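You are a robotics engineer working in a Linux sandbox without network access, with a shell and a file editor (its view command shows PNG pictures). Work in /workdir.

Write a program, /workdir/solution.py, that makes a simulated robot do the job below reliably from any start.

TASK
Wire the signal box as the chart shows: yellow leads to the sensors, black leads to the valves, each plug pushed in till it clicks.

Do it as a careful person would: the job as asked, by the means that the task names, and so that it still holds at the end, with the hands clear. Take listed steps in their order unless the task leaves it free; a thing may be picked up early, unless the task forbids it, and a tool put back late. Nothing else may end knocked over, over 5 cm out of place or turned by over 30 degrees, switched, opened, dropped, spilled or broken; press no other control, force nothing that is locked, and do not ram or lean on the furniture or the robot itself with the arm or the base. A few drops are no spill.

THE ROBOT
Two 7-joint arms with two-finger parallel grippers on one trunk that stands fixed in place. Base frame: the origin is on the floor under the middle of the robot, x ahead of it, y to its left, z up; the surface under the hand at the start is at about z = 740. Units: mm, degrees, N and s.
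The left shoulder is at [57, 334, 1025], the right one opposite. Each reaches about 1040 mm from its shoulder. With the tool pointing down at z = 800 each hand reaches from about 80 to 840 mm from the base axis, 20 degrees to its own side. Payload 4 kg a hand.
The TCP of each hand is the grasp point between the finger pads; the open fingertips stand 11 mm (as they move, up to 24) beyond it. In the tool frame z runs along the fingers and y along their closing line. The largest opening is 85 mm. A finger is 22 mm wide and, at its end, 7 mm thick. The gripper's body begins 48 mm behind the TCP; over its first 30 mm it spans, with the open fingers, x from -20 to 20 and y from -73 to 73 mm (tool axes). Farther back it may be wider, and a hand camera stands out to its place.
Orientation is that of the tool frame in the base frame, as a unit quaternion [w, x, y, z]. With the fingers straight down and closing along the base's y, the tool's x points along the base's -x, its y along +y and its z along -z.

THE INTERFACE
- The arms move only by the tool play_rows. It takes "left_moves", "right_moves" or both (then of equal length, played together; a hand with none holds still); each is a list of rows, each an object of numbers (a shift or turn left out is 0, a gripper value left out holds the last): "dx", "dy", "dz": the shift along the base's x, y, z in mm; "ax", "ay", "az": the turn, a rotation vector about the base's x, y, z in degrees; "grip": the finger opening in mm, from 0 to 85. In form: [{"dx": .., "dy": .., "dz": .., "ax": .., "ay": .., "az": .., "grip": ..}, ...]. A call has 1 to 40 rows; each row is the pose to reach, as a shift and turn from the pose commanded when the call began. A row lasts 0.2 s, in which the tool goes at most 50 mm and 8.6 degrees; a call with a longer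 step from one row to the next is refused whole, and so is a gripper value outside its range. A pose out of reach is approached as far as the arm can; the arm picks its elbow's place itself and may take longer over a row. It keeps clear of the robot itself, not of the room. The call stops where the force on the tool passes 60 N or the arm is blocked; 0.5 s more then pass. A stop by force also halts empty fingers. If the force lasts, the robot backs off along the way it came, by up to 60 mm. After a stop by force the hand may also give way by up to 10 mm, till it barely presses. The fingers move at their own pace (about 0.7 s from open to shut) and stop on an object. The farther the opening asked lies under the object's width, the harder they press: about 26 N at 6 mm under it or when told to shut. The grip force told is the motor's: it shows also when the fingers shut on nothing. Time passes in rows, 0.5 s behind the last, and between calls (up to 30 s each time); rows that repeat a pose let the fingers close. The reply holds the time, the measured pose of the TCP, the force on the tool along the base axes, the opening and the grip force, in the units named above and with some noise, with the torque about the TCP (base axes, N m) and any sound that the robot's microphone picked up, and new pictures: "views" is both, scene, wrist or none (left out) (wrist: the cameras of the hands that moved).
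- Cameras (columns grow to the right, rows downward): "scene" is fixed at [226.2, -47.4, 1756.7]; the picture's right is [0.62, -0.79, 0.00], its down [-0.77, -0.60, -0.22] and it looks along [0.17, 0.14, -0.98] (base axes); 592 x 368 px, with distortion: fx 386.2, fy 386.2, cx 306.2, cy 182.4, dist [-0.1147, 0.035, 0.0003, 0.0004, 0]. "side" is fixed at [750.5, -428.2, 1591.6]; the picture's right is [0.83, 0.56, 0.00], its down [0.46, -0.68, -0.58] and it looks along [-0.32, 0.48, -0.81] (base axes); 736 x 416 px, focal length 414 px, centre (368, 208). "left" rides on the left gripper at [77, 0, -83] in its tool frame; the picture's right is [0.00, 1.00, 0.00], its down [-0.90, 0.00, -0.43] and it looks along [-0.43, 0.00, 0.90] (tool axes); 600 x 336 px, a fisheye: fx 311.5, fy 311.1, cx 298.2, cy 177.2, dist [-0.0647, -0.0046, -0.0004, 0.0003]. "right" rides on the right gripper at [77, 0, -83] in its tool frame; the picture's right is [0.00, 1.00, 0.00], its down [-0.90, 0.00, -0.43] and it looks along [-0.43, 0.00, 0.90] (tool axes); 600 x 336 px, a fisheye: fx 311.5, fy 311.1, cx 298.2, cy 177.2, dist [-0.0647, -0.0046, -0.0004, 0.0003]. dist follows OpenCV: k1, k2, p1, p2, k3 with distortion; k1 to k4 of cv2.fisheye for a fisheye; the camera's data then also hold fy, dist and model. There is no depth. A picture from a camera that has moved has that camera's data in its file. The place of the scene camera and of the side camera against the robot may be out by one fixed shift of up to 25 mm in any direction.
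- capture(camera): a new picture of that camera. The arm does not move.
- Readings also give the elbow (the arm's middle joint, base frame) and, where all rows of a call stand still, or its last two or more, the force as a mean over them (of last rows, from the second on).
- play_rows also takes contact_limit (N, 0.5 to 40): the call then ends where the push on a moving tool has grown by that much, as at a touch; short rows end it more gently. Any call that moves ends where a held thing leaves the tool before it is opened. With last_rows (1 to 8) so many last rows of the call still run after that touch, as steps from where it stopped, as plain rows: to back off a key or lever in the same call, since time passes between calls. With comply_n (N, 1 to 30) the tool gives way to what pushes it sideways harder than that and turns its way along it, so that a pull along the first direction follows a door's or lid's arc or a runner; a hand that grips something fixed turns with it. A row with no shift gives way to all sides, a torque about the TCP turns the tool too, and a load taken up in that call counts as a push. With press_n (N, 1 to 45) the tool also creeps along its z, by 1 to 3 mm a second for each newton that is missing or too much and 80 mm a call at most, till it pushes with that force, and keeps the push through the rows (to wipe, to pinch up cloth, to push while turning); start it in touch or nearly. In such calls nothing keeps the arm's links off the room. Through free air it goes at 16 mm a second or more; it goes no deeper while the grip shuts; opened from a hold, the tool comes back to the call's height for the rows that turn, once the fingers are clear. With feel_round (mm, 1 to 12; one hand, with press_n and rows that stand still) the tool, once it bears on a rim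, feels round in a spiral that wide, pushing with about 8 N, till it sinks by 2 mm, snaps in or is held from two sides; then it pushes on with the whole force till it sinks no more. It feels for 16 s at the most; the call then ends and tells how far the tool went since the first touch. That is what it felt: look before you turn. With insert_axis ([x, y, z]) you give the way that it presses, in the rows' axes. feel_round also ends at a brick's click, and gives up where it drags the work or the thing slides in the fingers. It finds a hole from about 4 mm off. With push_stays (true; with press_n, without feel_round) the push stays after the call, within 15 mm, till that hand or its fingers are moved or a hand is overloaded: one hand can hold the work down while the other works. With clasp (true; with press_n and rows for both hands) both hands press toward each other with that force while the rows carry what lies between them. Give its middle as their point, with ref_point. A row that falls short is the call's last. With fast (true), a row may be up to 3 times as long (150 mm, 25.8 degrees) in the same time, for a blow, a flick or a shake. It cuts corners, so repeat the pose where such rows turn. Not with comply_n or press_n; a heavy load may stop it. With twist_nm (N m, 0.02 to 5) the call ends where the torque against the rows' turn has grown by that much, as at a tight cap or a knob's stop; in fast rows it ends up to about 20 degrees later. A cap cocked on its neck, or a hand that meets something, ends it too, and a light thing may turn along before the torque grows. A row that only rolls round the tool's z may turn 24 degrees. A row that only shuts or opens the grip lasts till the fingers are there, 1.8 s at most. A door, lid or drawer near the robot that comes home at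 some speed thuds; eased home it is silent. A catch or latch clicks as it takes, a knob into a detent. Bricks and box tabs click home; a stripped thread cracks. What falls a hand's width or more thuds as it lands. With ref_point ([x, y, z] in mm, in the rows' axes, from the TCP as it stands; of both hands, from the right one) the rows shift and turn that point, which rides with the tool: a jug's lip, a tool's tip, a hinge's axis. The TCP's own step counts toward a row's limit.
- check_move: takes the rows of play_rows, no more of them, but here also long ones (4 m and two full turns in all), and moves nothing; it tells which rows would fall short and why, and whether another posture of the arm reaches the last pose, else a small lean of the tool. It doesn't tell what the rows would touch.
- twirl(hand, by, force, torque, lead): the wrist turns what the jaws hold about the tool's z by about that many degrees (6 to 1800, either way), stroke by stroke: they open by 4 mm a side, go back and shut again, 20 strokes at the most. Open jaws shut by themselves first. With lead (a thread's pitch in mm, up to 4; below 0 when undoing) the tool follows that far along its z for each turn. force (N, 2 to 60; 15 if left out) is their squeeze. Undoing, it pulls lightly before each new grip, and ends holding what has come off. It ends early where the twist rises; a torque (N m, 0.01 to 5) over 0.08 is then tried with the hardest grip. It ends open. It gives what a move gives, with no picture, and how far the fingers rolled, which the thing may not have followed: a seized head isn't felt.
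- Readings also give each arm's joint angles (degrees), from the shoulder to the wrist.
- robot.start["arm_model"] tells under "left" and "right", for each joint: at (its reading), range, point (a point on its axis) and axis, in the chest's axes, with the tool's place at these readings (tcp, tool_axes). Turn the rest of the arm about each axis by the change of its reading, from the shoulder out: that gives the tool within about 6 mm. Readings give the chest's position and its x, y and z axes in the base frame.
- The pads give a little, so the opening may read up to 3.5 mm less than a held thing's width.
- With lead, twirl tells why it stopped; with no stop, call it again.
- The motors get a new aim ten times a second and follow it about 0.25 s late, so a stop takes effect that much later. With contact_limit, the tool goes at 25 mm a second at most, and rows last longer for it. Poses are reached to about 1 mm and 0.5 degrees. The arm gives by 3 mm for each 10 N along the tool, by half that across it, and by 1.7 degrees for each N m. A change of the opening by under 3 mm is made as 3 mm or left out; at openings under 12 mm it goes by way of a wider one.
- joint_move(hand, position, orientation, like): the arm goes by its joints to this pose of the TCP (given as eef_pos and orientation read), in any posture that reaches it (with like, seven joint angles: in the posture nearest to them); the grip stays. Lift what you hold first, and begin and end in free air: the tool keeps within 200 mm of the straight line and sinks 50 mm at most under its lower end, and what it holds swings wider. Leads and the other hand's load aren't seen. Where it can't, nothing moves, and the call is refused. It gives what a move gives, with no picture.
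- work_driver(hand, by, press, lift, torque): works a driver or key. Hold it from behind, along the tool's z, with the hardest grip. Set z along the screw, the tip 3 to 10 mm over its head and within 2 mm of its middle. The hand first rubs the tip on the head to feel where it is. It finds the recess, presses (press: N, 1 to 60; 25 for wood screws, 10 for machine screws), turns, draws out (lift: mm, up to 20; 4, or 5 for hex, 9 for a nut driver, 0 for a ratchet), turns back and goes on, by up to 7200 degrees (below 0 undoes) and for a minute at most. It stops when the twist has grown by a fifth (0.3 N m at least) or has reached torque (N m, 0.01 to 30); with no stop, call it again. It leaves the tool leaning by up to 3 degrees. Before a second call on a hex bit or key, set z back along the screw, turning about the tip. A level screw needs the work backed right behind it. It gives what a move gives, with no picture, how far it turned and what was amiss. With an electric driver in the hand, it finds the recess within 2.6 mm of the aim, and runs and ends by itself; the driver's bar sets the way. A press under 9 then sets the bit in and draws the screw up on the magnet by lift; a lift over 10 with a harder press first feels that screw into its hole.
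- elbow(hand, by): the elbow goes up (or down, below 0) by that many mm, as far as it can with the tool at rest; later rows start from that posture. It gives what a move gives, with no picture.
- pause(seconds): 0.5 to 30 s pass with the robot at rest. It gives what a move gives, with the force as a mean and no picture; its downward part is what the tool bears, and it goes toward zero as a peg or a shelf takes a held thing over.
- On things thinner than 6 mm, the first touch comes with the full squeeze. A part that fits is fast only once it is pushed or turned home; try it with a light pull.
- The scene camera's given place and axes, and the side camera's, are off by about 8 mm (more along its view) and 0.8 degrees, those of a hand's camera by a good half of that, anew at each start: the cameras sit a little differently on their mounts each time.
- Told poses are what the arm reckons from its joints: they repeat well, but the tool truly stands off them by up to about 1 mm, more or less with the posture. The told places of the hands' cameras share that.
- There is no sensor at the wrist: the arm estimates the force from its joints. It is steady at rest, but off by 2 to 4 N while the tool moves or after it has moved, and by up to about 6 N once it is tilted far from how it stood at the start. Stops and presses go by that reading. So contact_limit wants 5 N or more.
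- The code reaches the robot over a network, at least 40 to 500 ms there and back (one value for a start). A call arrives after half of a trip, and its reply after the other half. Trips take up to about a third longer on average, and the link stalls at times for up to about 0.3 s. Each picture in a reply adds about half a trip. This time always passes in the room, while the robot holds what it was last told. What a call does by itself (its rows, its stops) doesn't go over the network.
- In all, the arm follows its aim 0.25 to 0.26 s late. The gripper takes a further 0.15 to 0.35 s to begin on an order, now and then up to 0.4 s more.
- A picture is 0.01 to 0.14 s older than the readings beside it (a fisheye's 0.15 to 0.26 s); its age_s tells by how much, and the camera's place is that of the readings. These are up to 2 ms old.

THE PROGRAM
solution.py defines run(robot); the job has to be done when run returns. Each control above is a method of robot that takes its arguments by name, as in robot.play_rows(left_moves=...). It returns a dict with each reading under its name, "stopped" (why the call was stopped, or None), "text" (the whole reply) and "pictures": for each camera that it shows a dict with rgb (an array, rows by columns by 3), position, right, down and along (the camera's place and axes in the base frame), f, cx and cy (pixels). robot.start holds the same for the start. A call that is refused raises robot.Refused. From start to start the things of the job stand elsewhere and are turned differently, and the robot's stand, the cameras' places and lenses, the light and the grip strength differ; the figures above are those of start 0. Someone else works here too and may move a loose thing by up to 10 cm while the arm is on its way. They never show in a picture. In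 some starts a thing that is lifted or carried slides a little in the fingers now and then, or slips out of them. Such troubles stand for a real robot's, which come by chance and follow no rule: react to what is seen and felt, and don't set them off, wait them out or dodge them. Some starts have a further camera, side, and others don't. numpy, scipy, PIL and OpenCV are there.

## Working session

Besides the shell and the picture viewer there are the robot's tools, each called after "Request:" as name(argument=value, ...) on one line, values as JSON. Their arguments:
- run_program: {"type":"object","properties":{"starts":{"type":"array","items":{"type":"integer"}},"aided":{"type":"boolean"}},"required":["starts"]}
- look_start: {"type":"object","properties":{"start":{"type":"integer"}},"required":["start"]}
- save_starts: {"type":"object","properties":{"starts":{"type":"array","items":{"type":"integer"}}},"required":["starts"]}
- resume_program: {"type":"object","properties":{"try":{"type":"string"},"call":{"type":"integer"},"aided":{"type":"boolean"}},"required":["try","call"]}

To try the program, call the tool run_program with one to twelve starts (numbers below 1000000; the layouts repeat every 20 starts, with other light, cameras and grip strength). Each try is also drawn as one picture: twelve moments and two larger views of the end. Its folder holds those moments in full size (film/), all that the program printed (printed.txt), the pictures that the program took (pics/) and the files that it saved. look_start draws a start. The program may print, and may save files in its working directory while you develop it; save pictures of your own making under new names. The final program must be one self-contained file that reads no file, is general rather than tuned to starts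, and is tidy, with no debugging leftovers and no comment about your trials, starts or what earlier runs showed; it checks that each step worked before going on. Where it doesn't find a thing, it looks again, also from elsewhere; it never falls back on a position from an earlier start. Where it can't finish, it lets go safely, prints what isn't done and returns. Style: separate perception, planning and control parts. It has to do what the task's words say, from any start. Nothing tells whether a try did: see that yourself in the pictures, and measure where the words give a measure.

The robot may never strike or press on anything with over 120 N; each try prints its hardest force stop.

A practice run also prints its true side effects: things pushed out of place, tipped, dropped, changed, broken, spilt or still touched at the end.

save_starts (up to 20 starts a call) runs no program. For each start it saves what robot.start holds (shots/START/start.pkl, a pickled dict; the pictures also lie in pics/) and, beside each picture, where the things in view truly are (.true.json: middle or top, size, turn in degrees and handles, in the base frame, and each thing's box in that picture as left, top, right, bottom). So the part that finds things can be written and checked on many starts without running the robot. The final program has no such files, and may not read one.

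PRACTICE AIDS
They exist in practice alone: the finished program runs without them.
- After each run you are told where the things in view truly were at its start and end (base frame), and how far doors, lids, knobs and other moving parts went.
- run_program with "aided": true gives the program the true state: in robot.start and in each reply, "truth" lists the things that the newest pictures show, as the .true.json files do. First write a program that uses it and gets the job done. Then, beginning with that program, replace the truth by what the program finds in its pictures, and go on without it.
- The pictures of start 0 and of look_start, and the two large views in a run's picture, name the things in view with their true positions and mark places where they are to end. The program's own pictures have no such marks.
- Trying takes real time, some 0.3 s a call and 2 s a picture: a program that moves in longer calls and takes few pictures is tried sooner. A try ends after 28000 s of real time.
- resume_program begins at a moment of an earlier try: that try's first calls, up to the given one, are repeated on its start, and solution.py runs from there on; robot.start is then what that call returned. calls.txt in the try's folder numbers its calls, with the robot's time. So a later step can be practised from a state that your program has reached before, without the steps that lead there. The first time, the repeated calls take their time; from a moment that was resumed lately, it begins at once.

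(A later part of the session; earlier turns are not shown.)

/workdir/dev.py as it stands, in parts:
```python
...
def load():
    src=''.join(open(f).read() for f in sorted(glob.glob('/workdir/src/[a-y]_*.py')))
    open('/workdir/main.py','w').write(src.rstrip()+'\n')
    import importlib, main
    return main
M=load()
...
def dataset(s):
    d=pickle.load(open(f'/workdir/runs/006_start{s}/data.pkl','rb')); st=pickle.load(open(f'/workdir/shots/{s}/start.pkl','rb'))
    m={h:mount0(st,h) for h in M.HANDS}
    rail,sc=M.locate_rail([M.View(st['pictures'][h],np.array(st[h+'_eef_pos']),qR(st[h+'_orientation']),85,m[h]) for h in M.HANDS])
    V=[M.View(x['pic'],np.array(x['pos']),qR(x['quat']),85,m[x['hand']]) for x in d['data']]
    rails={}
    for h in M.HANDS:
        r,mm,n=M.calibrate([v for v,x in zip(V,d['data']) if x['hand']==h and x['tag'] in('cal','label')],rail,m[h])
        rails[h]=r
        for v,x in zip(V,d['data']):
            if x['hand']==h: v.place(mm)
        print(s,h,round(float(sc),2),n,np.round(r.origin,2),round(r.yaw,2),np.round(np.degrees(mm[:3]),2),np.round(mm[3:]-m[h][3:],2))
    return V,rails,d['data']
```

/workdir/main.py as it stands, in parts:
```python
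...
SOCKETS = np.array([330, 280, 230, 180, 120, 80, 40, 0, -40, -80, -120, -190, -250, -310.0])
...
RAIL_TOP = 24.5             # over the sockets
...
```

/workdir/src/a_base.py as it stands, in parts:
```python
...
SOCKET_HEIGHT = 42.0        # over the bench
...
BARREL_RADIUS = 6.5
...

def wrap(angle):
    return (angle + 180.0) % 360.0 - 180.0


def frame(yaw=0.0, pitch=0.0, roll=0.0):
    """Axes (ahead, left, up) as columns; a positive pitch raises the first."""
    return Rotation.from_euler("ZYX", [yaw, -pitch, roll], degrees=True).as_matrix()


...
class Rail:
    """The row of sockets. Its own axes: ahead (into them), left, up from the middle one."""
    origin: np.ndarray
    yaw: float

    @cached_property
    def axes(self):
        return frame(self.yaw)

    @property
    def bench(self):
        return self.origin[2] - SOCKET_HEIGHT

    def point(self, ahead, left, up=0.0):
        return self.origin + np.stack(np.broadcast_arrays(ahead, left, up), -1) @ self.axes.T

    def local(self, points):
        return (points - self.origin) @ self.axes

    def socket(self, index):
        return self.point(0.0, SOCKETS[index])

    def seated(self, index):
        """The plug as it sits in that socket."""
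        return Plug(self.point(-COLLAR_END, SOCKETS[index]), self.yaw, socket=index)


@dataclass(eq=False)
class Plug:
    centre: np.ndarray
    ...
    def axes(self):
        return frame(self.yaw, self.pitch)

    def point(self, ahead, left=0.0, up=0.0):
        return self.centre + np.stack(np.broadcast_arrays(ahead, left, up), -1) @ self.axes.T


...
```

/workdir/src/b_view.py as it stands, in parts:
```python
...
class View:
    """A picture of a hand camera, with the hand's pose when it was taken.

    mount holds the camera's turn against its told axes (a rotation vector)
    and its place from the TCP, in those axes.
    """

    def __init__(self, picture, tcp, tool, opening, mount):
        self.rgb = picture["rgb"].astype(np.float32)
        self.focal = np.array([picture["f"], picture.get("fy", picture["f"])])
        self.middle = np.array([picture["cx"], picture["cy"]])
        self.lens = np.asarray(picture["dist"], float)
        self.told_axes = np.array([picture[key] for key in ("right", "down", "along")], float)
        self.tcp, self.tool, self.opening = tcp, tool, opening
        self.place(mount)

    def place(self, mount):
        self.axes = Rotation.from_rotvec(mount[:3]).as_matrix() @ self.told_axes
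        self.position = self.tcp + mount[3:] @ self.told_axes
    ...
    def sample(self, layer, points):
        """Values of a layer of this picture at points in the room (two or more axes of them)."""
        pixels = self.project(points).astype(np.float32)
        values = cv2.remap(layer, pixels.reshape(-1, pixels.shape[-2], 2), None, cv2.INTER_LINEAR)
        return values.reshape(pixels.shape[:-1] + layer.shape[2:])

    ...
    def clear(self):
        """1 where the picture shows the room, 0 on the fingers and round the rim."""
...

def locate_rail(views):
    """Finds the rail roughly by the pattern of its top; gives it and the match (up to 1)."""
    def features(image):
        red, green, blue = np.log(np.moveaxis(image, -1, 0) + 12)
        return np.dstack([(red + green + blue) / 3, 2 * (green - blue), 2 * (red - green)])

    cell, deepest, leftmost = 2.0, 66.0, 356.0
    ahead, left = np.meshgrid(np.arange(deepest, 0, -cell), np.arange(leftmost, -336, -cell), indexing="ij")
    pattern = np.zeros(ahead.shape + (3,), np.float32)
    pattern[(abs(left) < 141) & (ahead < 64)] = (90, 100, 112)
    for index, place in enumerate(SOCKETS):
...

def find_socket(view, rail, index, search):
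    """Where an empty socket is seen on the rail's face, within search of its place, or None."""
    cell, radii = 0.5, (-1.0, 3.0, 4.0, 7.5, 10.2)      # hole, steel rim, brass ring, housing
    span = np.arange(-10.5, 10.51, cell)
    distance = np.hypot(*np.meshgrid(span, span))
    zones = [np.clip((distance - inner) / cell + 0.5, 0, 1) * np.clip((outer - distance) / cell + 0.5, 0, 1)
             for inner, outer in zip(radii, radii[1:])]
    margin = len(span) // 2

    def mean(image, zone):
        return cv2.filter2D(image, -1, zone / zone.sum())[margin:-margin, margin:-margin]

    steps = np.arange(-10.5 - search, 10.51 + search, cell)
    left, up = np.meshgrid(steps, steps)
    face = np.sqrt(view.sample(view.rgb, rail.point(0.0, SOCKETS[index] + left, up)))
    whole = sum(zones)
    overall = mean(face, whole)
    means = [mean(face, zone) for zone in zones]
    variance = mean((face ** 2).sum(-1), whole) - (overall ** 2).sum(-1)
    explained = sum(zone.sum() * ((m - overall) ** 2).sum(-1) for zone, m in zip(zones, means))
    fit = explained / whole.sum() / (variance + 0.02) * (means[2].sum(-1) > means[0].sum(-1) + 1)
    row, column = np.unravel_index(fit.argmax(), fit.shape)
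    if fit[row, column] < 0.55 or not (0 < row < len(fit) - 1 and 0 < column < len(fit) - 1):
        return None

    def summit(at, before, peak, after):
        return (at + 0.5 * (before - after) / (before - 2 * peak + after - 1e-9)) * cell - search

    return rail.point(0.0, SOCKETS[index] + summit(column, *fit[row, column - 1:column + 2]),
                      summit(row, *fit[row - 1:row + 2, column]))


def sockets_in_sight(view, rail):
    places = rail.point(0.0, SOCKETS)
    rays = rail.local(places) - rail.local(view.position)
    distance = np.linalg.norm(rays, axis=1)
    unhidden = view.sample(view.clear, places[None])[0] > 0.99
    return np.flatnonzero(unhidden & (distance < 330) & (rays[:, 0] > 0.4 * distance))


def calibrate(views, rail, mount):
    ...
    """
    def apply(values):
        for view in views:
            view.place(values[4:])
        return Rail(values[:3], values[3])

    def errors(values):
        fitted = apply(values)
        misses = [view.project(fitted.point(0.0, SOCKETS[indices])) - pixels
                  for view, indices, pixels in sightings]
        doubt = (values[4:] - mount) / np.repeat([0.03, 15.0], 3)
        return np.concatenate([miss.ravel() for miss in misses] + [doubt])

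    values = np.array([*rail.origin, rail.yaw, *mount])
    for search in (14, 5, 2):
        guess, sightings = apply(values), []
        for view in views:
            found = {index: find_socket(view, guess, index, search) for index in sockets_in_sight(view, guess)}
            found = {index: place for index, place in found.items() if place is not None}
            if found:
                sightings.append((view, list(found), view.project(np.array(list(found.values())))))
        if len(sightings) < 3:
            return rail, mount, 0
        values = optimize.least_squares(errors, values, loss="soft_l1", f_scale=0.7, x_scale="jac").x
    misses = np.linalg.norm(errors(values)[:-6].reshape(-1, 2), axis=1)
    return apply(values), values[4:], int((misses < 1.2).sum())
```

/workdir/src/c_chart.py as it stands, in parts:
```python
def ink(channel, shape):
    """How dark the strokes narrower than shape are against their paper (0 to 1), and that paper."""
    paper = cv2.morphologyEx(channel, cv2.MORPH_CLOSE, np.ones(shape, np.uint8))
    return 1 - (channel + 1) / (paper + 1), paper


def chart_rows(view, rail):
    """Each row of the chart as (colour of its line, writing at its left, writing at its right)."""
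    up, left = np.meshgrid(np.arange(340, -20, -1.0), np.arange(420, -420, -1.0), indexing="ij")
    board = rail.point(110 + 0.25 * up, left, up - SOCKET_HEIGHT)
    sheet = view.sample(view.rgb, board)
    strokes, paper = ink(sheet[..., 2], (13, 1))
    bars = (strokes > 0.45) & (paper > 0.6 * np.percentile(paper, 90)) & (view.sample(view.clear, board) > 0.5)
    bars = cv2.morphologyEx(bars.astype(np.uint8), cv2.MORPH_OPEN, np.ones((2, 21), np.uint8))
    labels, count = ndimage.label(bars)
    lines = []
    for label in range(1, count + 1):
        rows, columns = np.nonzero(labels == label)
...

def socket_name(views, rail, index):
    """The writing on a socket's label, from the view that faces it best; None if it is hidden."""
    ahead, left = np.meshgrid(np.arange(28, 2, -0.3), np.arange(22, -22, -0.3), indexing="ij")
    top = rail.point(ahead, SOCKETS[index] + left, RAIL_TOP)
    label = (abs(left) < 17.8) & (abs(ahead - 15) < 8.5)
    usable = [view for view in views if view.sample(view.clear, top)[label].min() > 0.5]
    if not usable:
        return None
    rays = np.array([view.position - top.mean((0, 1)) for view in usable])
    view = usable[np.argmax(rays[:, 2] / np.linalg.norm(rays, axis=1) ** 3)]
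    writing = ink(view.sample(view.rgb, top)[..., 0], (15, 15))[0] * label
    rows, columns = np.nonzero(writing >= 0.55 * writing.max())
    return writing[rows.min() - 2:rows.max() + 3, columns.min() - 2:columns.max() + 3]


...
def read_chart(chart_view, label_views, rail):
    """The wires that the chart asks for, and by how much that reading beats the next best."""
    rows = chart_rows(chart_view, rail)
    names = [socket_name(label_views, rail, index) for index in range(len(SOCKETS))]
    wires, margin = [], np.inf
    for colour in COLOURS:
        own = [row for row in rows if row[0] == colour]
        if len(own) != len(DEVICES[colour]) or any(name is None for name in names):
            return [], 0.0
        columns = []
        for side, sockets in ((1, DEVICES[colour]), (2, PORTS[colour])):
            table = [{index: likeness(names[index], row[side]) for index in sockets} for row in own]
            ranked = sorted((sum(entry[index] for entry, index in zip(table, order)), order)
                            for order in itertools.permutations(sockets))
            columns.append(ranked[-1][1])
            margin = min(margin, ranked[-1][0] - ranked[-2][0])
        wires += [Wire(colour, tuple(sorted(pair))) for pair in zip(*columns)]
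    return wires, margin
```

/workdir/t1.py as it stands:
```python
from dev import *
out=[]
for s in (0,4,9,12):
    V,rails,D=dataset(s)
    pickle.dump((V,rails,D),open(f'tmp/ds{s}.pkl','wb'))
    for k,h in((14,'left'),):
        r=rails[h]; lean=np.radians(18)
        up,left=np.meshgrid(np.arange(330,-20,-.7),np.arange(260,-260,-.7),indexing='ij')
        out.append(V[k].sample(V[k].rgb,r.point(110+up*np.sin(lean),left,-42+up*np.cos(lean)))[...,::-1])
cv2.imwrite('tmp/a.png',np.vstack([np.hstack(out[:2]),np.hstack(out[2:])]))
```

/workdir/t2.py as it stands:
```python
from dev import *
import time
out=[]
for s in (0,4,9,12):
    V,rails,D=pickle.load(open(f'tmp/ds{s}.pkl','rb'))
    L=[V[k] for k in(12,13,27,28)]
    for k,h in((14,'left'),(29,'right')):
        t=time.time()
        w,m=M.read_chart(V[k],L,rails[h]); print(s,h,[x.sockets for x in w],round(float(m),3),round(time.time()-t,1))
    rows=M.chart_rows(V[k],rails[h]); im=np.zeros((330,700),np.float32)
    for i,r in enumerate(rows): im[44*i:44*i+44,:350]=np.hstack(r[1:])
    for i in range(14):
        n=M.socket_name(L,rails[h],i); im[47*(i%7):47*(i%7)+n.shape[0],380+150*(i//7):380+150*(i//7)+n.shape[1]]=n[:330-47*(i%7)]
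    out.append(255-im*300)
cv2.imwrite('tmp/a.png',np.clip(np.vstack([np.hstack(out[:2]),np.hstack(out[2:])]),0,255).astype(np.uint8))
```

View /workdir/tmp/a.png

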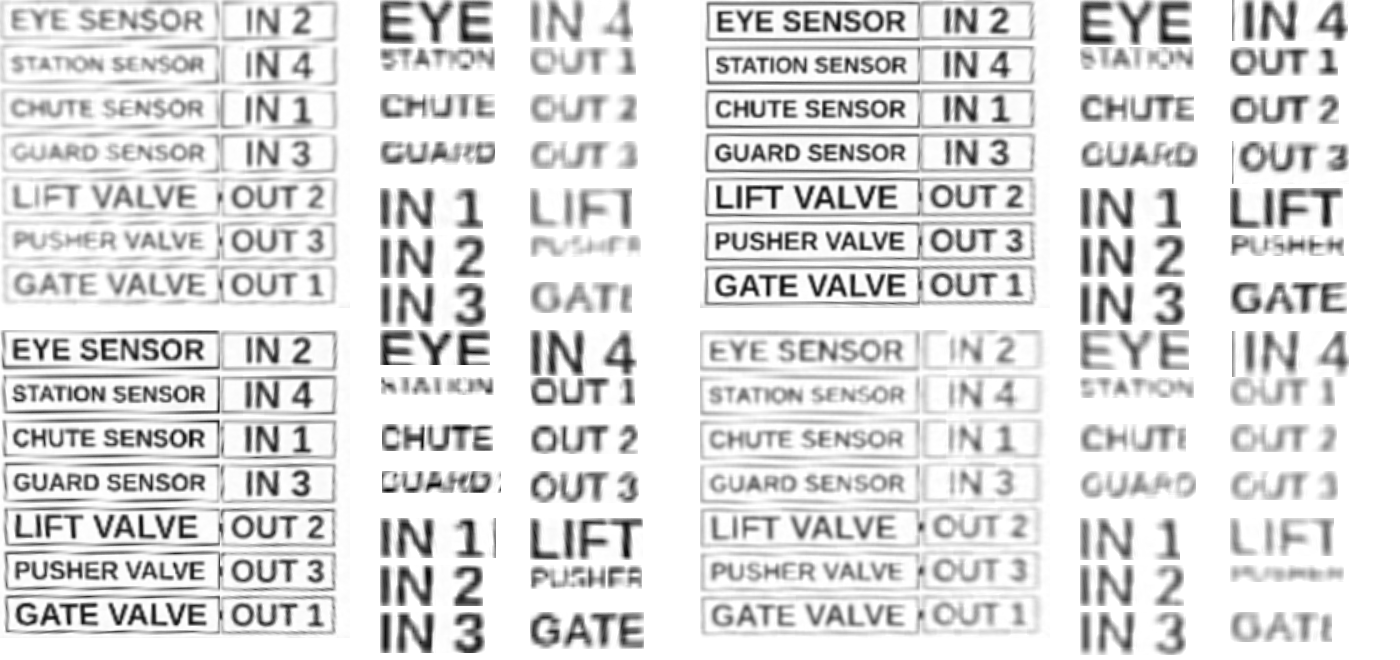

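```bash
cd /workdir && python - <<'E'
import re
s=open('src/c_chart.py').read()
a=s.index('def socket_name'); 
s=s[:a]+'''def socket_name(views, index):
    """The writing on a socket's label, from the view that faces it best; None if it is hidden."""
    ahead, left = np.meshgrid(np.arange(28, 2, -0.3), np.arange(22, -22, -0.3), indexing="ij")
    label = (abs(left) < 17.5) & (abs(ahead - 15) < 8.5)
    best, name = 0.0, None
    for view in views:
        top = view.rail.point(ahead, SOCKETS[index] + left, RAIL_TOP)
        ray = view.position - top.mean((0, 1))
        quality = ray[2] / np.linalg.norm(ray) ** 3
        if quality > best and view.sample(view.clear, top)[label].min() > 0.5:
            writing = ink(view.sample(view.rgb, top)[..., 0], (15, 15))[0] * label
            rows, columns = np.nonzero(label & (writing >= 0.55 * writing.max()))
            best, name = quality, writing[rows.min() - 2:rows.max() + 3, columns.min() - 2:columns.max() + 3]
    return name


def likeness(word, strip):
    """The best match of a word, at any size, within a strip; its last sign counts as much again."""
    best = 0.0
    for height, stretch in itertools.product(range(14, 33), (0.84, 0.92, 1.0, 1.08, 1.17)):
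        width = round(word.shape[1] * height / word.shape[0] * stretch)
        if height < width < strip.shape[1]:
            scaled = cv2.resize(word, (width, height), interpolation=cv2.INTER_AREA)
            last = width - round(0.8 * height)
            whole = cv2.matchTemplate(strip, scaled, cv2.TM_CCOEFF_NORMED)
            end = cv2.matchTemplate(strip[:, last:], scaled[:, last:], cv2.TM_CCOEFF_NORMED)
            at = np.unravel_index(whole.argmax(), whole.shape)
            best = max(best, whole[at] + cv2.dilate(end, np.ones((1, 3), np.uint8))[at])
    return best


def read_chart(chart_view, label_views):
    """The wires that the chart asks for, and by how much that reading beats the next best."""
    rows = chart_rows(chart_view)
    names = [socket_name(label_views, index) for index in range(len(SOCKETS))]
'''+s[s.index('    wires, margin = [], np.inf'):]
s=s.replace('def chart_rows(view, rail):','def chart_rows(view):').replace('board = rail.point(110','board = view.rail.point(110')
open('src/c_chart.py','w').write(s)
s=open('src/b_view.py').read()
s=s.replace('''    mount holds the camera's turn against its told axes (a rotation vector)
    and its place from the TCP, in those axes.
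''','''    mount holds the camera's turn against its told axes (a rotation vector)
    and its place from the TCP, in those axes; rail is where that arm finds it.
''').replace('def __init__(self, picture, tcp, tool, opening, mount):','def __init__(self, picture, tcp, tool, opening, mount, rail=None):').replace('''        self.place(mount)

    def place(self, mount):
''','''        self.place(mount, rail)

    def place(self, mount, rail):
        self.rail = rail
''').replace('''        for view in views:
            view.place(values[4:])
        return Rail(values[:3], values[3])
''','''        fitted = Rail(values[:3], values[3])
        for view in views:
            view.place(values[4:], fitted)
        return fitted
''')
s=s.replace('def find_socket(view, rail, index, search):','def find_socket(view, index, search):').replace('view.rgb, rail.point(0.0, SOCKETS[index] + left','view.rgb, view.rail.point(0.0, SOCKETS[index] + left').replace('''    return rail.point(0.0, SOCKETS[index] + summit(column, *fit[row, column - 1:column + 2]),
                      summit(row,''','''    return view.rail.point(0.0, SOCKETS[index] + summit(column, *fit[row, column - 1:column + 2]),
                           summit(row,''').replace('''def sockets_in_sight(view, rail):
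    places = rail.point(0.0, SOCKETS)
    rays = rail.local(places) - rail.local(view.position)
''','''def sockets_in_sight(view):
    places = view.rail.point(0.0, SOCKETS)
    rays = (places - view.position) @ view.rail.axes
''').replace('''        guess, sightings = apply(values), []
''','''        apply(values)
        sightings = []
''').replace('find_socket(view, guess, index, search) for index in sockets_in_sight(view, guess)','find_socket(view, index, search) for index in sockets_in_sight(view)')
open('src/b_view.py','w').write(s)
E
sed -i 's/v.place(mm)/v.place(mm,r)/' dev.py && sed -i 's/M.read_chart(V\[k\],L,rails\[h\])/M.read_chart(V[k],L)/; s/M.chart_rows(V\[k\],rails\[h\])/M.chart_rows(V[k])/; s/M.socket_name(L,rails\[h\],i)/M.socket_name(L,i)/' t2.py && python t1.py >/dev/null 2>&1; python t2.py
```

```text
0 left [(0, 5), (1, 7), (2, 4), (3, 6), (9, 11), (10, 12), (8, 13)] 0.139 2.3
0 right [(0, 5), (1, 7), (2, 4), (3, 6), (9, 11), (10, 12), (8, 13)] 0.189 2.0
4 left [(0, 5), (1, 7), (2, 4), (3, 6), (9, 11), (10, 12), (8, 13)] 0.331 1.9
4 right [(0, 5), (1, 7), (2, 4), (3, 6), (9, 11), (10, 12), (8, 13)] 0.361 1.9
9 left [(0, 5), (1, 7), (2, 4), (3, 6), (9, 11), (10, 12), (8, 13)] 0.45 1.9
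9 right [(0, 5), (1, 7), (2, 4), (3, 6), (9, 11), (10, 12), (8, 13)] 0.456 1.9
12 left [(0, 5), (1, 7), (2, 4), (3, 6), (9, 11), (10, 12), (8, 13)] 0.209 2.1
12 right [(0, 5), (1, 7), (2, 4), (3, 6), (9, 11), (10, 12), (8, 13)] 0.142 1.9
```

```bash
cd /workdir && python - <<'E'
s=open('src/b_view.py').read()
s=s.replace('''

def locate_rail(views):''','''
    @cached_property
    def balanced(self):
        """The picture with the bench's own colour scaled to 1."""
        bench = self.rail.point(*np.meshgrid(np.arange(-300, -10, 5.0), np.arange(-400, 400, 5.0)), -SOCKET_HEIGHT)
        seen = self.sample(self.clear, bench) > 0.99
        weight = np.linalg.norm(bench[seen] - self.position, axis=1) ** -3
        colours = self.sample(self.rgb, bench)[seen]
        order = colours.argsort(0)
        middle = (weight[order].cumsum(0) < weight.sum() / 2).sum(0)
        return self.rgb / colours[order[middle, range(3)], range(3)]

    @cached_property
    def tints(self):
        """For each colour of lead, how far each pixel has it (0 to 1)."""
        red, green, blue = np.moveaxis(self.balanced, -1, 0)
        yellow = ((green - blue) - 0.8 * (red - green)) / (red + green + 0.1)
        size = int(14 * self.focal[0] / (self.position[2] - self.rail.bench)) * 2 + 1
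        ground = cv2.morphologyEx(cv2.blur(red, (3, 3)), cv2.MORPH_CLOSE, np.ones((size, size), np.uint8))
        black = 1 - red / np.clip(ground, 0.55, 1.05)
        return {"yellow": np.clip((yellow - 0.03) / 0.3, 0, 1), "black": np.clip((black - 0.15) / 0.5, 0, 1)}


def locate_rail(views):''')
open('src/b_view.py','w').write(s)
E
cat > src/d_leads.py <<'E'
class BenchMap:
    """The bench from above, a cell to the mm, as one colour of lead shows on it."""
    DEPTH, HALF_WIDTH = 420, 520

    def __init__(self, views, colour, height, favourite=None):
        self.rail, self.up = views[0].rail, height - SOCKET_HEIGHT
        rows, columns = np.indices((self.DEPTH, 2 * self.HALF_WIDTH))
        total, weights = 0.0, 1e-12
        for view in views:
            plane = view.rail.point(-rows, self.HALF_WIDTH - columns, self.up)
            rays = view.position - plane
            quality = (200 * rays[..., 2] / (rays ** 2).sum(-1)) ** 8 * (1e3 if view is favourite else 1)
            weight = quality * (view.sample(view.clear, plane) > 0.99)
            total = total + weight * view.sample(view.tints[colour], plane)
            weights = weights + weight
        self.tint = (total / weights).astype(np.float32)
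        self.tint[:3] = 0
        self.seen = weights > 2e-12

    def cell(self, points):
        local = self.rail.local(points)
        return np.stack([-local[..., 0], self.HALF_WIDTH - local[..., 1]], -1)

    def point(self, row, column):
        return self.rail.point(-row, self.HALF_WIDTH - column, self.up)


def plug_patterns(yaw):
    """Weights that answer to a plug of that heading on a bench map: its body, and its surround."""
    rows, columns = np.mgrid[-36:37, -36:37]
    ahead, left, _ = np.moveaxis(np.dstack([-rows, -columns, 0 * rows]) @ frame(yaw), -1, 0)

    def zone(rear, front, inner, outer):
        inside = (np.clip(np.minimum(ahead - rear, front - ahead) + 0.5, 0, 1)
                  * np.clip(np.minimum(abs(left) - inner, outer - abs(left)) + 0.5, 0, 1))
        return (inside / inside.sum()).astype(np.float32)

    return (0.3 * zone(-10, 10, -1, 3) + 0.6 * zone(-10, 10, 3, 6) + 0.35 * zone(-22, -12, -1, 2.5)
            + 0.1 * zone(-33, -22, -1, 2) - 0.4 * zone(-11, 14, 8.5, 12) - 0.25 * zone(-28, -15, 6, 9)
            - 0.25 * zone(14, 20, -1, 6) - 0.35 * zone(20, 30, -1, 6))


def find_plugs(views, colour):
    """The plugs of that colour that lie on the bench, the plainest first."""
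    bench = BenchMap(views, colour, BARREL_RADIUS)
    best = np.zeros_like(bench.tint)
    heading = np.zeros_like(best)
    for yaw in range(-180, 180, 10):
        answer = cv2.filter2D(bench.tint, -1, plug_patterns(yaw), borderType=cv2.BORDER_CONSTANT)
        heading[answer > best] = yaw
        best = np.maximum(best, answer)
    peaks = np.argwhere((best == ndimage.maximum_filter(best, 9)) & (best > 0.55))
    plugs = []
    for row, column in sorted(peaks, key=lambda peak: -best[tuple(peak)]):
        plug = Plug(bench.point(row, column), heading[row, column] + bench.rail.yaw, score=best[row, column])
        spine = plug.point(np.arange(-15, 16, 3))
        if all(distances(spine, other.point(np.arange(-15, 16, 3))).min() > 8 for other in plugs):
            plugs.append(plug)
    return plugs


E
python - <<'E'
s=open('/workdir/src/a_base.py').read()
s=s.replace('''def wrap(angle):''','''def distances(first, second):
    """From each of the first points to each of the second, seen from above."""
    return np.linalg.norm(first[:, None, :2] - second[None, :, :2], axis=-1)


def wrap(angle):''')
open('/workdir/src/a_base.py','w').write(s)
E
cat >> dev.py <<'E'
def draw(views,plugs,paths=(),extra=None):
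    ims={c:M.BenchMap(views,c,6.5) for c in M.COLOURS}
    y,k=ims['yellow'].tint,ims['black'].tint
    im=np.dstack([255*(1-np.maximum(y,k)),255*(1-k)-40*y*(1-k),255*(1-k)-20*y*(1-k)]); im[~ims['yellow'].seen]=200
    im=im.astype(np.uint8); b=ims['yellow']
    for p in plugs:
        a,t=b.cell(p.point(np.array([0,35.])))[:,::-1].astype(int)
        cv2.line(im,tuple(a),tuple(t),(0,0,255),1); cv2.putText(im,'%.2f'%p.score,tuple(a+[8,0]),0,.4,(255,0,0),1)
    for i,q in enumerate(paths):
        cv2.polylines(im,[q[:,::-1].round().astype(np.int32)],False,[(0,0,255),(0,160,0),(255,0,0),(255,0,255)][i%4],1)
    return im
E
cat > t4.py <<'E'
from dev import *
import time
out=[]
for s in (0,4,9,12):
    V,rails,D=pickle.load(open(f'tmp/ds{s}.pkl','rb'))
    S=[V[k] for k in(0,3,4,15,18,19)]
    t=time.time(); P=[]
    for c in M.COLOURS:
        p=M.find_plugs(S,c); P+=p; print(s,c,np.round([x.score for x in p],2))
    print(time.time()-t)
    out.append(draw(S,P)[:380,40:-40])
cv2.imwrite('tmp/a.png',np.vstack([np.hstack(out[:2]),np.hstack(out[2:])]))
E
python t4.py
```

```text
0 yellow [1.28 1.27 1.27 1.26 1.25 1.24 1.24 1.19 0.63 0.63 0.62 0.62 0.61 0.6
 0.59 0.59 0.58 0.58 0.57 0.56 0.56]
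0 black [1.18 1.16 1.15 1.13 1.13 1.08 0.89 0.85 0.84 0.79 0.77 0.7  0.7  0.7
 0.68 0.66 0.66 0.66 0.64 0.64 0.63 0.61 0.6  0.56 0.56 0.55 0.55]
3.1546595096588135
4 yellow [1.29 1.27 1.27 1.26 1.26 1.24 1.24 1.24 0.79 0.74 0.71 0.7  0.69 0.69
 0.67 0.62 0.61 0.6  0.6  0.6  0.59 0.58 0.58 0.58 0.58 0.57 0.57 0.56
 0.55]
4 black [1.16 1.14 1.12 1.11 1.11 0.96 0.9  0.85 0.79 0.75 0.75 0.74 0.71 0.7
 0.68 0.68 0.65 0.65 0.64 0.62 0.61 0.6  0.56]
3.0436577796936035
9 yellow [1.28 1.27 1.26 1.26 1.23 1.23 1.22 1.2  0.83 0.83 0.79 0.69 0.67 0.66
 0.66 0.66 0.65 0.65 0.64 0.64 0.64 0.63 0.63 0.62 0.62 0.61 0.61 0.6
 0.6  0.59 0.59 0.59 0.59 0.57 0.57 0.56]
9 black [1.15 1.13 1.11 1.11 1.03 1.01 0.98 0.98 0.76 0.75 0.75 0.7  0.7  0.69
 0.69 0.68 0.68 0.68 0.67 0.63 0.61 0.61 0.61 0.58 0.58 0.58 0.58 0.57
 0.57 0.57 0.57 0.57 0.56 0.56]
3.0876901149749756
12 yellow [1.24 1.24 1.24 1.24 1.24 1.22 1.21 1.21 0.61 0.61 0.6  0.59 0.59 0.59
 0.59 0.58 0.58 0.56]
12 black [1.14 1.12 1.06 1.05 1.04 0.98 0.84 0.82 0.82 0.79 0.78 0.77 0.76 0.73
 0.67 0.66 0.66 0.61 0.6  0.6  0.59 0.58 0.58 0.58 0.57 0.56 0.56 0.55
 0.55]
2.8952178955078125
```

View /workdir/tmp/a.png

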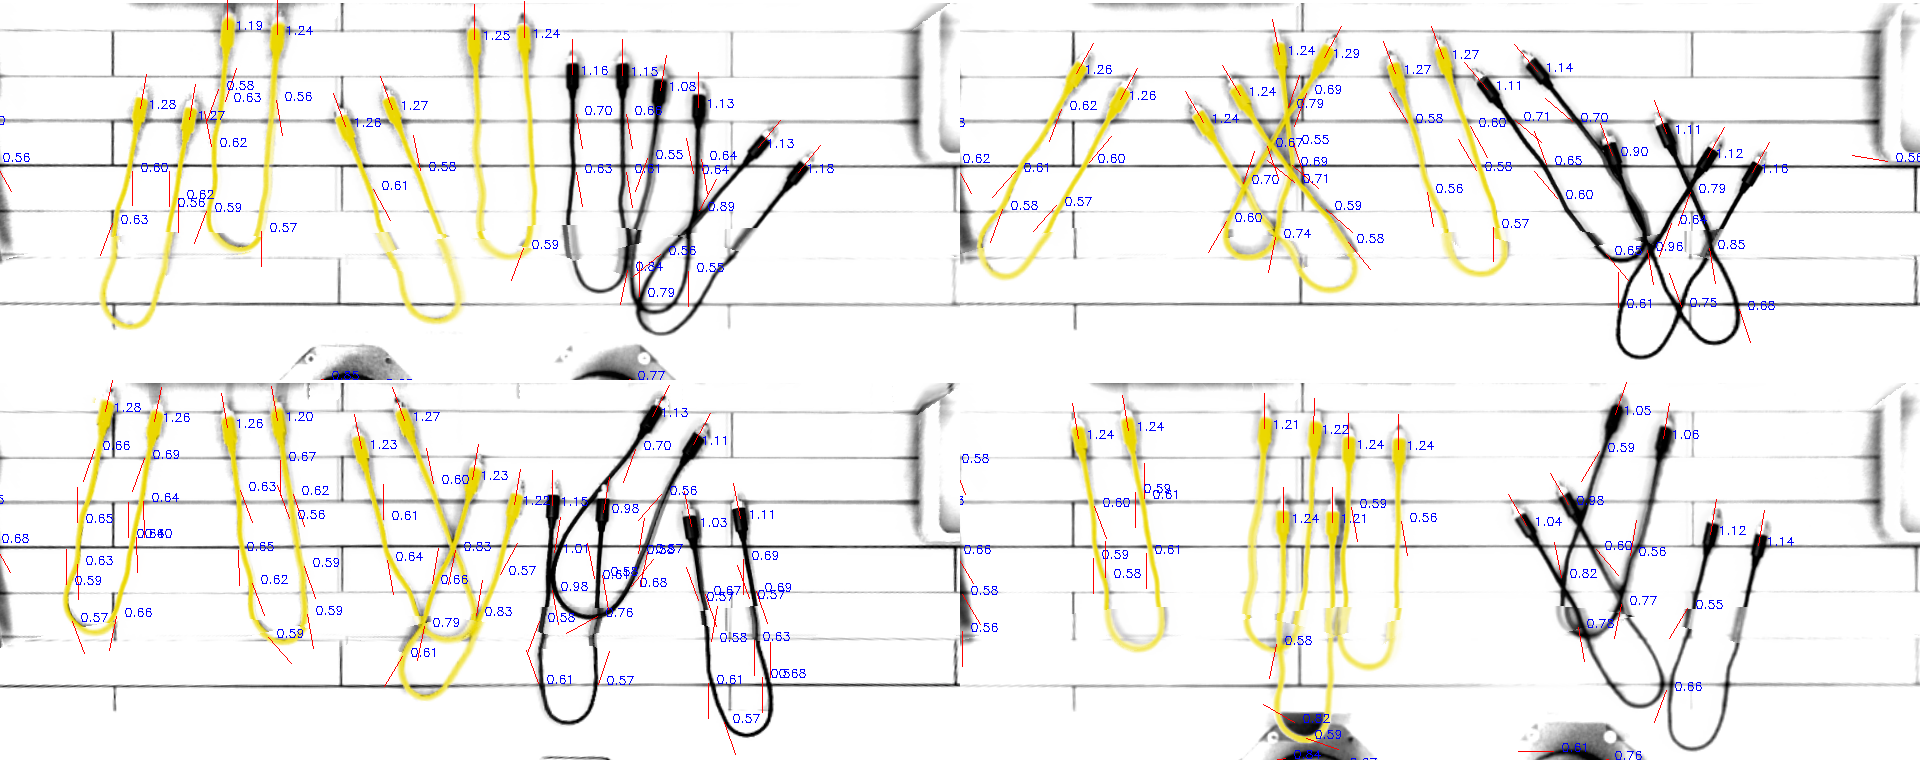

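```bash
cd /workdir && python - <<'E'
s=open('src/b_view.py').read()
s=s.replace('''        return {"yellow": np.clip((yellow - 0.03) / 0.3, 0, 1), "black": np.clip((black - 0.15) / 0.5, 0, 1)}
''','''        return {"yellow": np.clip((yellow - 0.03) / 0.3, 0, 1),
                "black": np.clip((black - 0.25) / 0.43, 0, 1),
                "metal": np.clip((blue - red - 0.15) / 0.3, 0, 1) * np.clip((blue - 0.55) / 0.35, 0, 1)}
''').replace("For each colour of lead, how far each pixel has it (0 to 1).","How far each pixel looks like a yellow lead, a black lead or bare metal (0 to 1).")
open('src/b_view.py','w').write(s)
s=open('src/d_leads.py').read()
s=s.replace('''            - 0.25 * zone(14, 20, -1, 6) - 0.35 * zone(20, 30, -1, 6))
''','''            - 0.25 * zone(14, 20, -1, 6) - 0.35 * zone(20, 30, -1, 6),
            0.5 * zone(13, 19, -1, 4) - 0.5 * zone(5, 25, 11, 15))
''').replace('its body, and its surround','on its colour, and on metal').replace('''    best = np.zeros_like(bench.tint)
''','''    layers = bench.tint, BenchMap(views, "metal", BARREL_RADIUS).tint
    best = np.zeros_like(bench.tint)
''').replace('''        answer = cv2.filter2D(bench.tint, -1, plug_patterns(yaw), borderType=cv2.BORDER_CONSTANT)
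''','''        answer = sum(cv2.filter2D(layer, -1, pattern, borderType=cv2.BORDER_CONSTANT)
                     for layer, pattern in zip(layers, plug_patterns(yaw)))
''').replace('best > 0.55','best > 0.75')
s+='''def trace_lead(bench, start, heading, tails):
    """Follows a cable from a cell of the map for its whole length.

    tails holds (cell, heading into the plug, length of cable) for the plugs that it may end in.
    Gives for each the cost of the best smooth path to it, and that path.
    """
    step, kept = 5.0, 4000
    miss = np.where(bench.seen, 1 - np.clip(cv2.GaussianBlur(bench.tint, (0, 0), 0.8) / 0.7, 0, 1), 0.4)
    turns = np.radians([-28, -18, -10, -4, 0, 4, 10, 18, 28])
    bend = 1.2 * np.abs(turns) + 3 * turns ** 2
    places, angles, costs = np.array([start]), np.array([heading]), np.zeros(1)
    history, ends = [], [(np.inf, 0, 0)] * len(tails)
    for count in range(1, int((max(length for _, _, length in tails) + 50) / step)):
        parents = np.repeat(np.arange(len(costs)), len(turns))
        angles = (angles[:, None] + turns).ravel()
        stride = step * np.c_[np.cos(angles), np.sin(angles)]
        places = places[parents] + stride
        costs = (costs[:, None] + bend).ravel()
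        for probe in (places, places - stride / 2):
            costs += 0.5 * ndimage.map_coordinates(miss, probe.T, order=1, cval=1.0)
        order = np.argsort(costs)
        state = (places[order] / 1.5).round() @ [1e6, 1e3] + (np.degrees(angles[order]) % 360 / 8).round()
        order = order[np.sort(np.unique(state, return_index=True)[1])[:kept]]
        places, angles, costs = places[order], angles[order], costs[order]
        history.append((places, parents[order]))
        for index, (cell, into, length) in enumerate(tails):
            slack = abs(count * step - length)
            if slack <= 50:
                total = (costs + 0.3 * np.linalg.norm(places - cell, axis=1) + 4 * (1 - np.cos(angles - into))
                         + 0.12 * max(slack - 12, 0))
                ends[index] = min(ends[index], (total.min(), count, total.argmin()))
    results = []
    for cost, count, node in ends:
        path = []
        for places, parents in reversed(history[:count]):
            path.append(places[node])
            node = parents[node]
        results.append((cost, np.array(path[::-1])))
    return results


'''
open('src/d_leads.py','w').write(s)
E
cat > t4.py <<'E'
from dev import *
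import time
out=[]
for s in (0,4,9,12):
    V,rails,D=pickle.load(open(f'tmp/ds{s}.pkl','rb'))
    S=[V[k] for k in(0,3,4,15,18,19)]
    P=[]; paths=[]
    for c,n in zip(M.COLOURS,(8,6)):
        p=M.find_plugs(S,c); P+=p; print(s,c,np.round([x.score for x in p],2))
        p=p[:n]; b=M.BenchMap(S,c,2.2); t=time.time()
        cells=[b.cell(x.point(M.BOOT_END)) for x in p]; into=[np.arctan2(*(b.cell(x.centre)-q)[::-1]) for x,q in zip(p,cells)]
        for i in range(n):
            r=M.trace_lead(b,cells[i],into[i]+np.pi,[(q,a,415) for q,a in zip(cells,into)])
            o=[j for j in np.argsort([x[0] for x in r]) if j!=i]; j=o[0]
            print('  ',i,j,np.round([r[k][0] for k in o[:3]],1),len(r[j][1])*5,round(np.linalg.norm(p[i].centre-p[j].centre)),end=';')
            if i<j: paths.append(r[j][1])
        print(round(time.time()-t,1))
    out.append(draw(S,P,paths)[:380,40:-40])
cv2.imwrite('tmp/a.png',np.vstack([np.hstack(out[:2]),np.hstack(out[2:])]))
E
python t1.py >/dev/null 2>&1; python t4.py
```

```text
0 yellow [1.7  1.7  1.69 1.66 1.43 1.34 1.24 1.19]
   0 3 [10.4 32.8 39.5] 415 49;   1 2 [ 9.4 40.1 53.2] 415 51;   2 1 [ 9.7 31.9 41.6] 415 51;   3 0 [10.3 38.6 51.6] 415 49;   4 5 [ 9.  49.7 64.5] 420 50;   5 4 [ 9.8 17.3 31.3] 420 50;   6 7 [ 8.1 26.1 33.5] 420 50;   7 6 [ 7.9 38.3 39.2] 420 50;7.0
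0 black [1.65 1.61 1.6  1.59 1.58 1.53 0.99 0.97 0.95 0.94 0.86 0.83 0.78 0.76]
   0 5 [ 9.4 10.6 15. ] 405 88;   1 5 [ 8.7  9.3 11.5] 415 42;   2 1 [ 9.   9.9 10.9] 425 82;   3 2 [ 9.6 10.9 12.2] 410 154;   4 5 [12.5 13.2 14.3] 430 161;   5 1 [ 8.9 10.  10.4] 415 42;5.1
4 yellow [1.65 1.63 1.63 1.63 1.61 1.59 1.58 1.54 0.79]
   0 2 [10.2 58.4 66.6] 415 50;   1 7 [ 9.9 13.1 14.5] 415 45;   2 0 [10.1 43.4 52.3] 415 50;   3 4 [ 9.7 12.8 14.4] 415 45;   4 3 [ 9.5 12.5 14.5] 415 45;   5 6 [ 8.2 49.2 57. ] 420 50;   6 5 [ 8.7 35.7 43.3] 420 50;   7 1 [ 9.7 12.5 14.7] 420 45;5.9
4 black [1.61 1.59 1.55 1.52 1.49 1.37 1.08 0.93 0.89 0.83 0.81 0.77 0.75]
   0 4 [ 7.2 10.6 13.6] 415 52;   1 2 [ 8.1  9.4 10.2] 410 47;   2 1 [ 7.9  9.2 10. ] 410 47;   3 5 [ 7.3  9.2 10.2] 415 58;   4 0 [ 7.9 20.9 23.9] 415 52;   5 3 [7.6 9.1 9.6] 415 58;4.9
9 yellow [1.61 1.6  1.58 1.55 1.51 1.5  1.39 1.22 0.83 0.83 0.79]
   0 1 [ 9.6 13.8 14.1] 420 49;   1 0 [ 9.6 10.8 14.5] 420 49;   2 6 [ 8.2 32.1 46.9] 420 51;   3 5 [ 7.9 14.1 14.3] 425 52;   4 7 [ 7.6 31.1 45.7] 420 50;   5 3 [ 6.8 10.4 13.3] 425 52;   6 2 [ 7.6 47.1 61.8] 420 51;   7 4 [ 7.4 31.4 45.9] 420 50;6.3
9 black [1.6  1.58 1.53 1.5  1.47 1.4  1.01 1.   0.95 0.78 0.76]
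   0 3 [ 7.9 25.4 33.5] 410 50;   1 5 [ 7.8 24.5 28.1] 415 50;   2 4 [ 7.4 23.5 28.3] 415 50;   3 0 [ 7.9 31.9 46.9] 415 50;   4 2 [ 7.2 21.3 27. ] 415 50;   5 1 [ 8.3 26.8 33.4] 415 50;4.3
12 yellow [1.64 1.63 1.62 1.62 1.62 1.54 1.49 1.44 0.76 0.75]
   0 6 [11.1 49.7 58.2] 420 50;   1 4 [11.1 27.1 28. ] 420 49;   2 3 [12.4 28.7 33.7] 420 51;   3 2 [11.7 20.5 20.5] 420 51;   4 1 [10.9 20.5 30.3] 415 49;   5 7 [10.  26.9 33.5] 420 50;   6 0 [10.9 64.2 72. ] 420 50;   7 5 [10.1 18.  25.6] 420 50;5.9
12 black [1.54 1.5  1.48 1.45 1.4  1.18 0.99 0.96 0.95 0.94 0.84 0.75]
   0 1 [25.3 32.7 45.6] 415 49;   1 2 [20.6 21.3 24.7] 370 184;   2 5 [23.2 32.8 51.4] 365 141;   3 5 [ 7.1 24.7 31.3] 415 53;   4 5 [15.3 27.4 54.8] 365 100;   5 3 [ 7.6 15.4 22.6] 415 53;5.7
```

View /workdir/tmp/a.png

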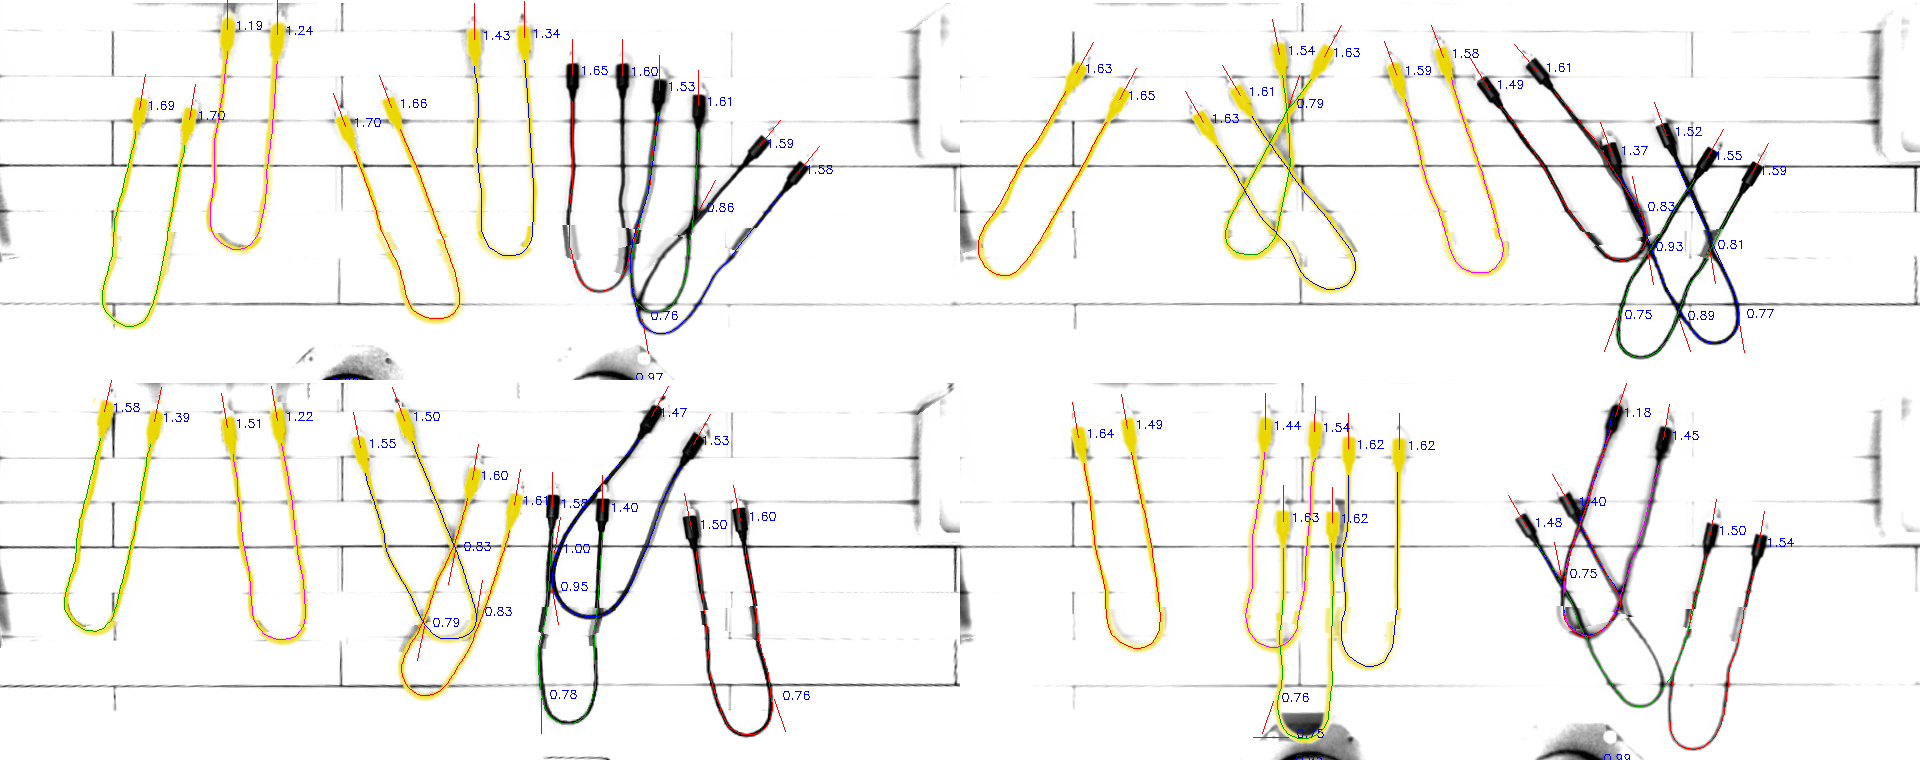

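```bash
cd /workdir && python - <<'E'
s=open('src/b_view.py').read()
s=s.replace('''    @cached_property
    def balanced(self):''','''    @cached_property
    def sharp(self):
        """Like clear, but fading out toward the fingers and the picture's blurred rim."""
        rows, columns = np.indices(self.rgb.shape[:2])
        radius = np.hypot(columns - self.middle[0], rows - self.middle[1]) / self.focal[0]
        margin = cv2.distanceTransform(self.clear.astype(np.uint8), cv2.DIST_L2, 3)
        return (np.clip(margin / 12, 0, 1) ** 2 * np.exp(-(radius / 0.6) ** 4)).astype(np.float32)

    @cached_property
    def balanced(self):''')
open('src/b_view.py','w').write(s)
s=open('src/d_leads.py').read()
s=s.replace('''            weight = quality * (view.sample(view.clear, plane) > 0.99)
''','''            weight = quality * view.sample(view.sharp, plane)
''').replace('0.12 * max(slack - 12, 0)','0.2 * max(slack - 6, 0)').replace("(0, 0), 0.8) / 0.7","(0, 0), 1.1) / 0.6")
open('src/d_leads.py','w').write(s)
E
sed -i 's/for k in(0,3,4,15,18,19)/for k in(0,1,2,3,4,15,16,17,18,19)/' t4.py; python t1.py >/dev/null 2>&1; python t4.py | grep -A1 black
```

```text
0 black [1.66 1.61 1.61 1.6  1.58 1.53 0.91 0.88 0.81 0.77 0.76]
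   0 1 [ 7.7  7.9 11.7] 415 50;   1 0 [7.2 7.4 7.5] 415 50;   2 5 [7.6 7.8 9.5] 410 42;   3 4 [ 8.1  8.4 10.7] 410 47;   4 3 [7.7 8.3 9.8] 410 47;   5 2 [7.5 7.8 8.3] 415 42;4.4
--
4 black [1.62 1.59 1.55 1.52 1.49 1.36 0.98 0.96 0.85 0.81 0.79]
   0 4 [ 6.6 23.3 26.2] 415 52;   1 2 [ 7.6  9.3 10.9] 410 47;   2 1 [7.1 8.7 8.9] 410 47;   3 5 [ 6.7  8.2 10.7] 415 58;   4 0 [ 7.2 22.9 24.8] 415 52;   5 3 [7.1 8.7 9.5] 415 58;4.4
--
9 black [1.61 1.58 1.54 1.51 1.49 1.41 1.01 0.95 0.95 0.79 0.75]
   0 3 [ 7.8 28.4 34.2] 410 50;   1 5 [ 7.5 24.2 31. ] 415 50;   2 4 [ 6.9 25.5 31.4] 415 50;   3 0 [ 7.7 33.7 48.6] 410 50;   4 2 [ 7.1 30.7 31. ] 415 50;   5 1 [ 7.6 31.2 37.7] 415 50;4.7
--
12 black [1.54 1.5  1.49 1.46 1.41 1.2  0.84 0.83 0.78 0.75]
   0 1 [10.2 19.1 29.8] 415 49;   1 0 [10.5 14.1 14.7] 415 49;   2 4 [ 8.1 15.1 20. ] 415 49;   3 5 [ 6.6 16.5 19.3] 415 53;   4 2 [ 8.5 14.  18.4] 415 49;   5 3 [ 7.1 18.6 20.2] 415 53;4.9
```

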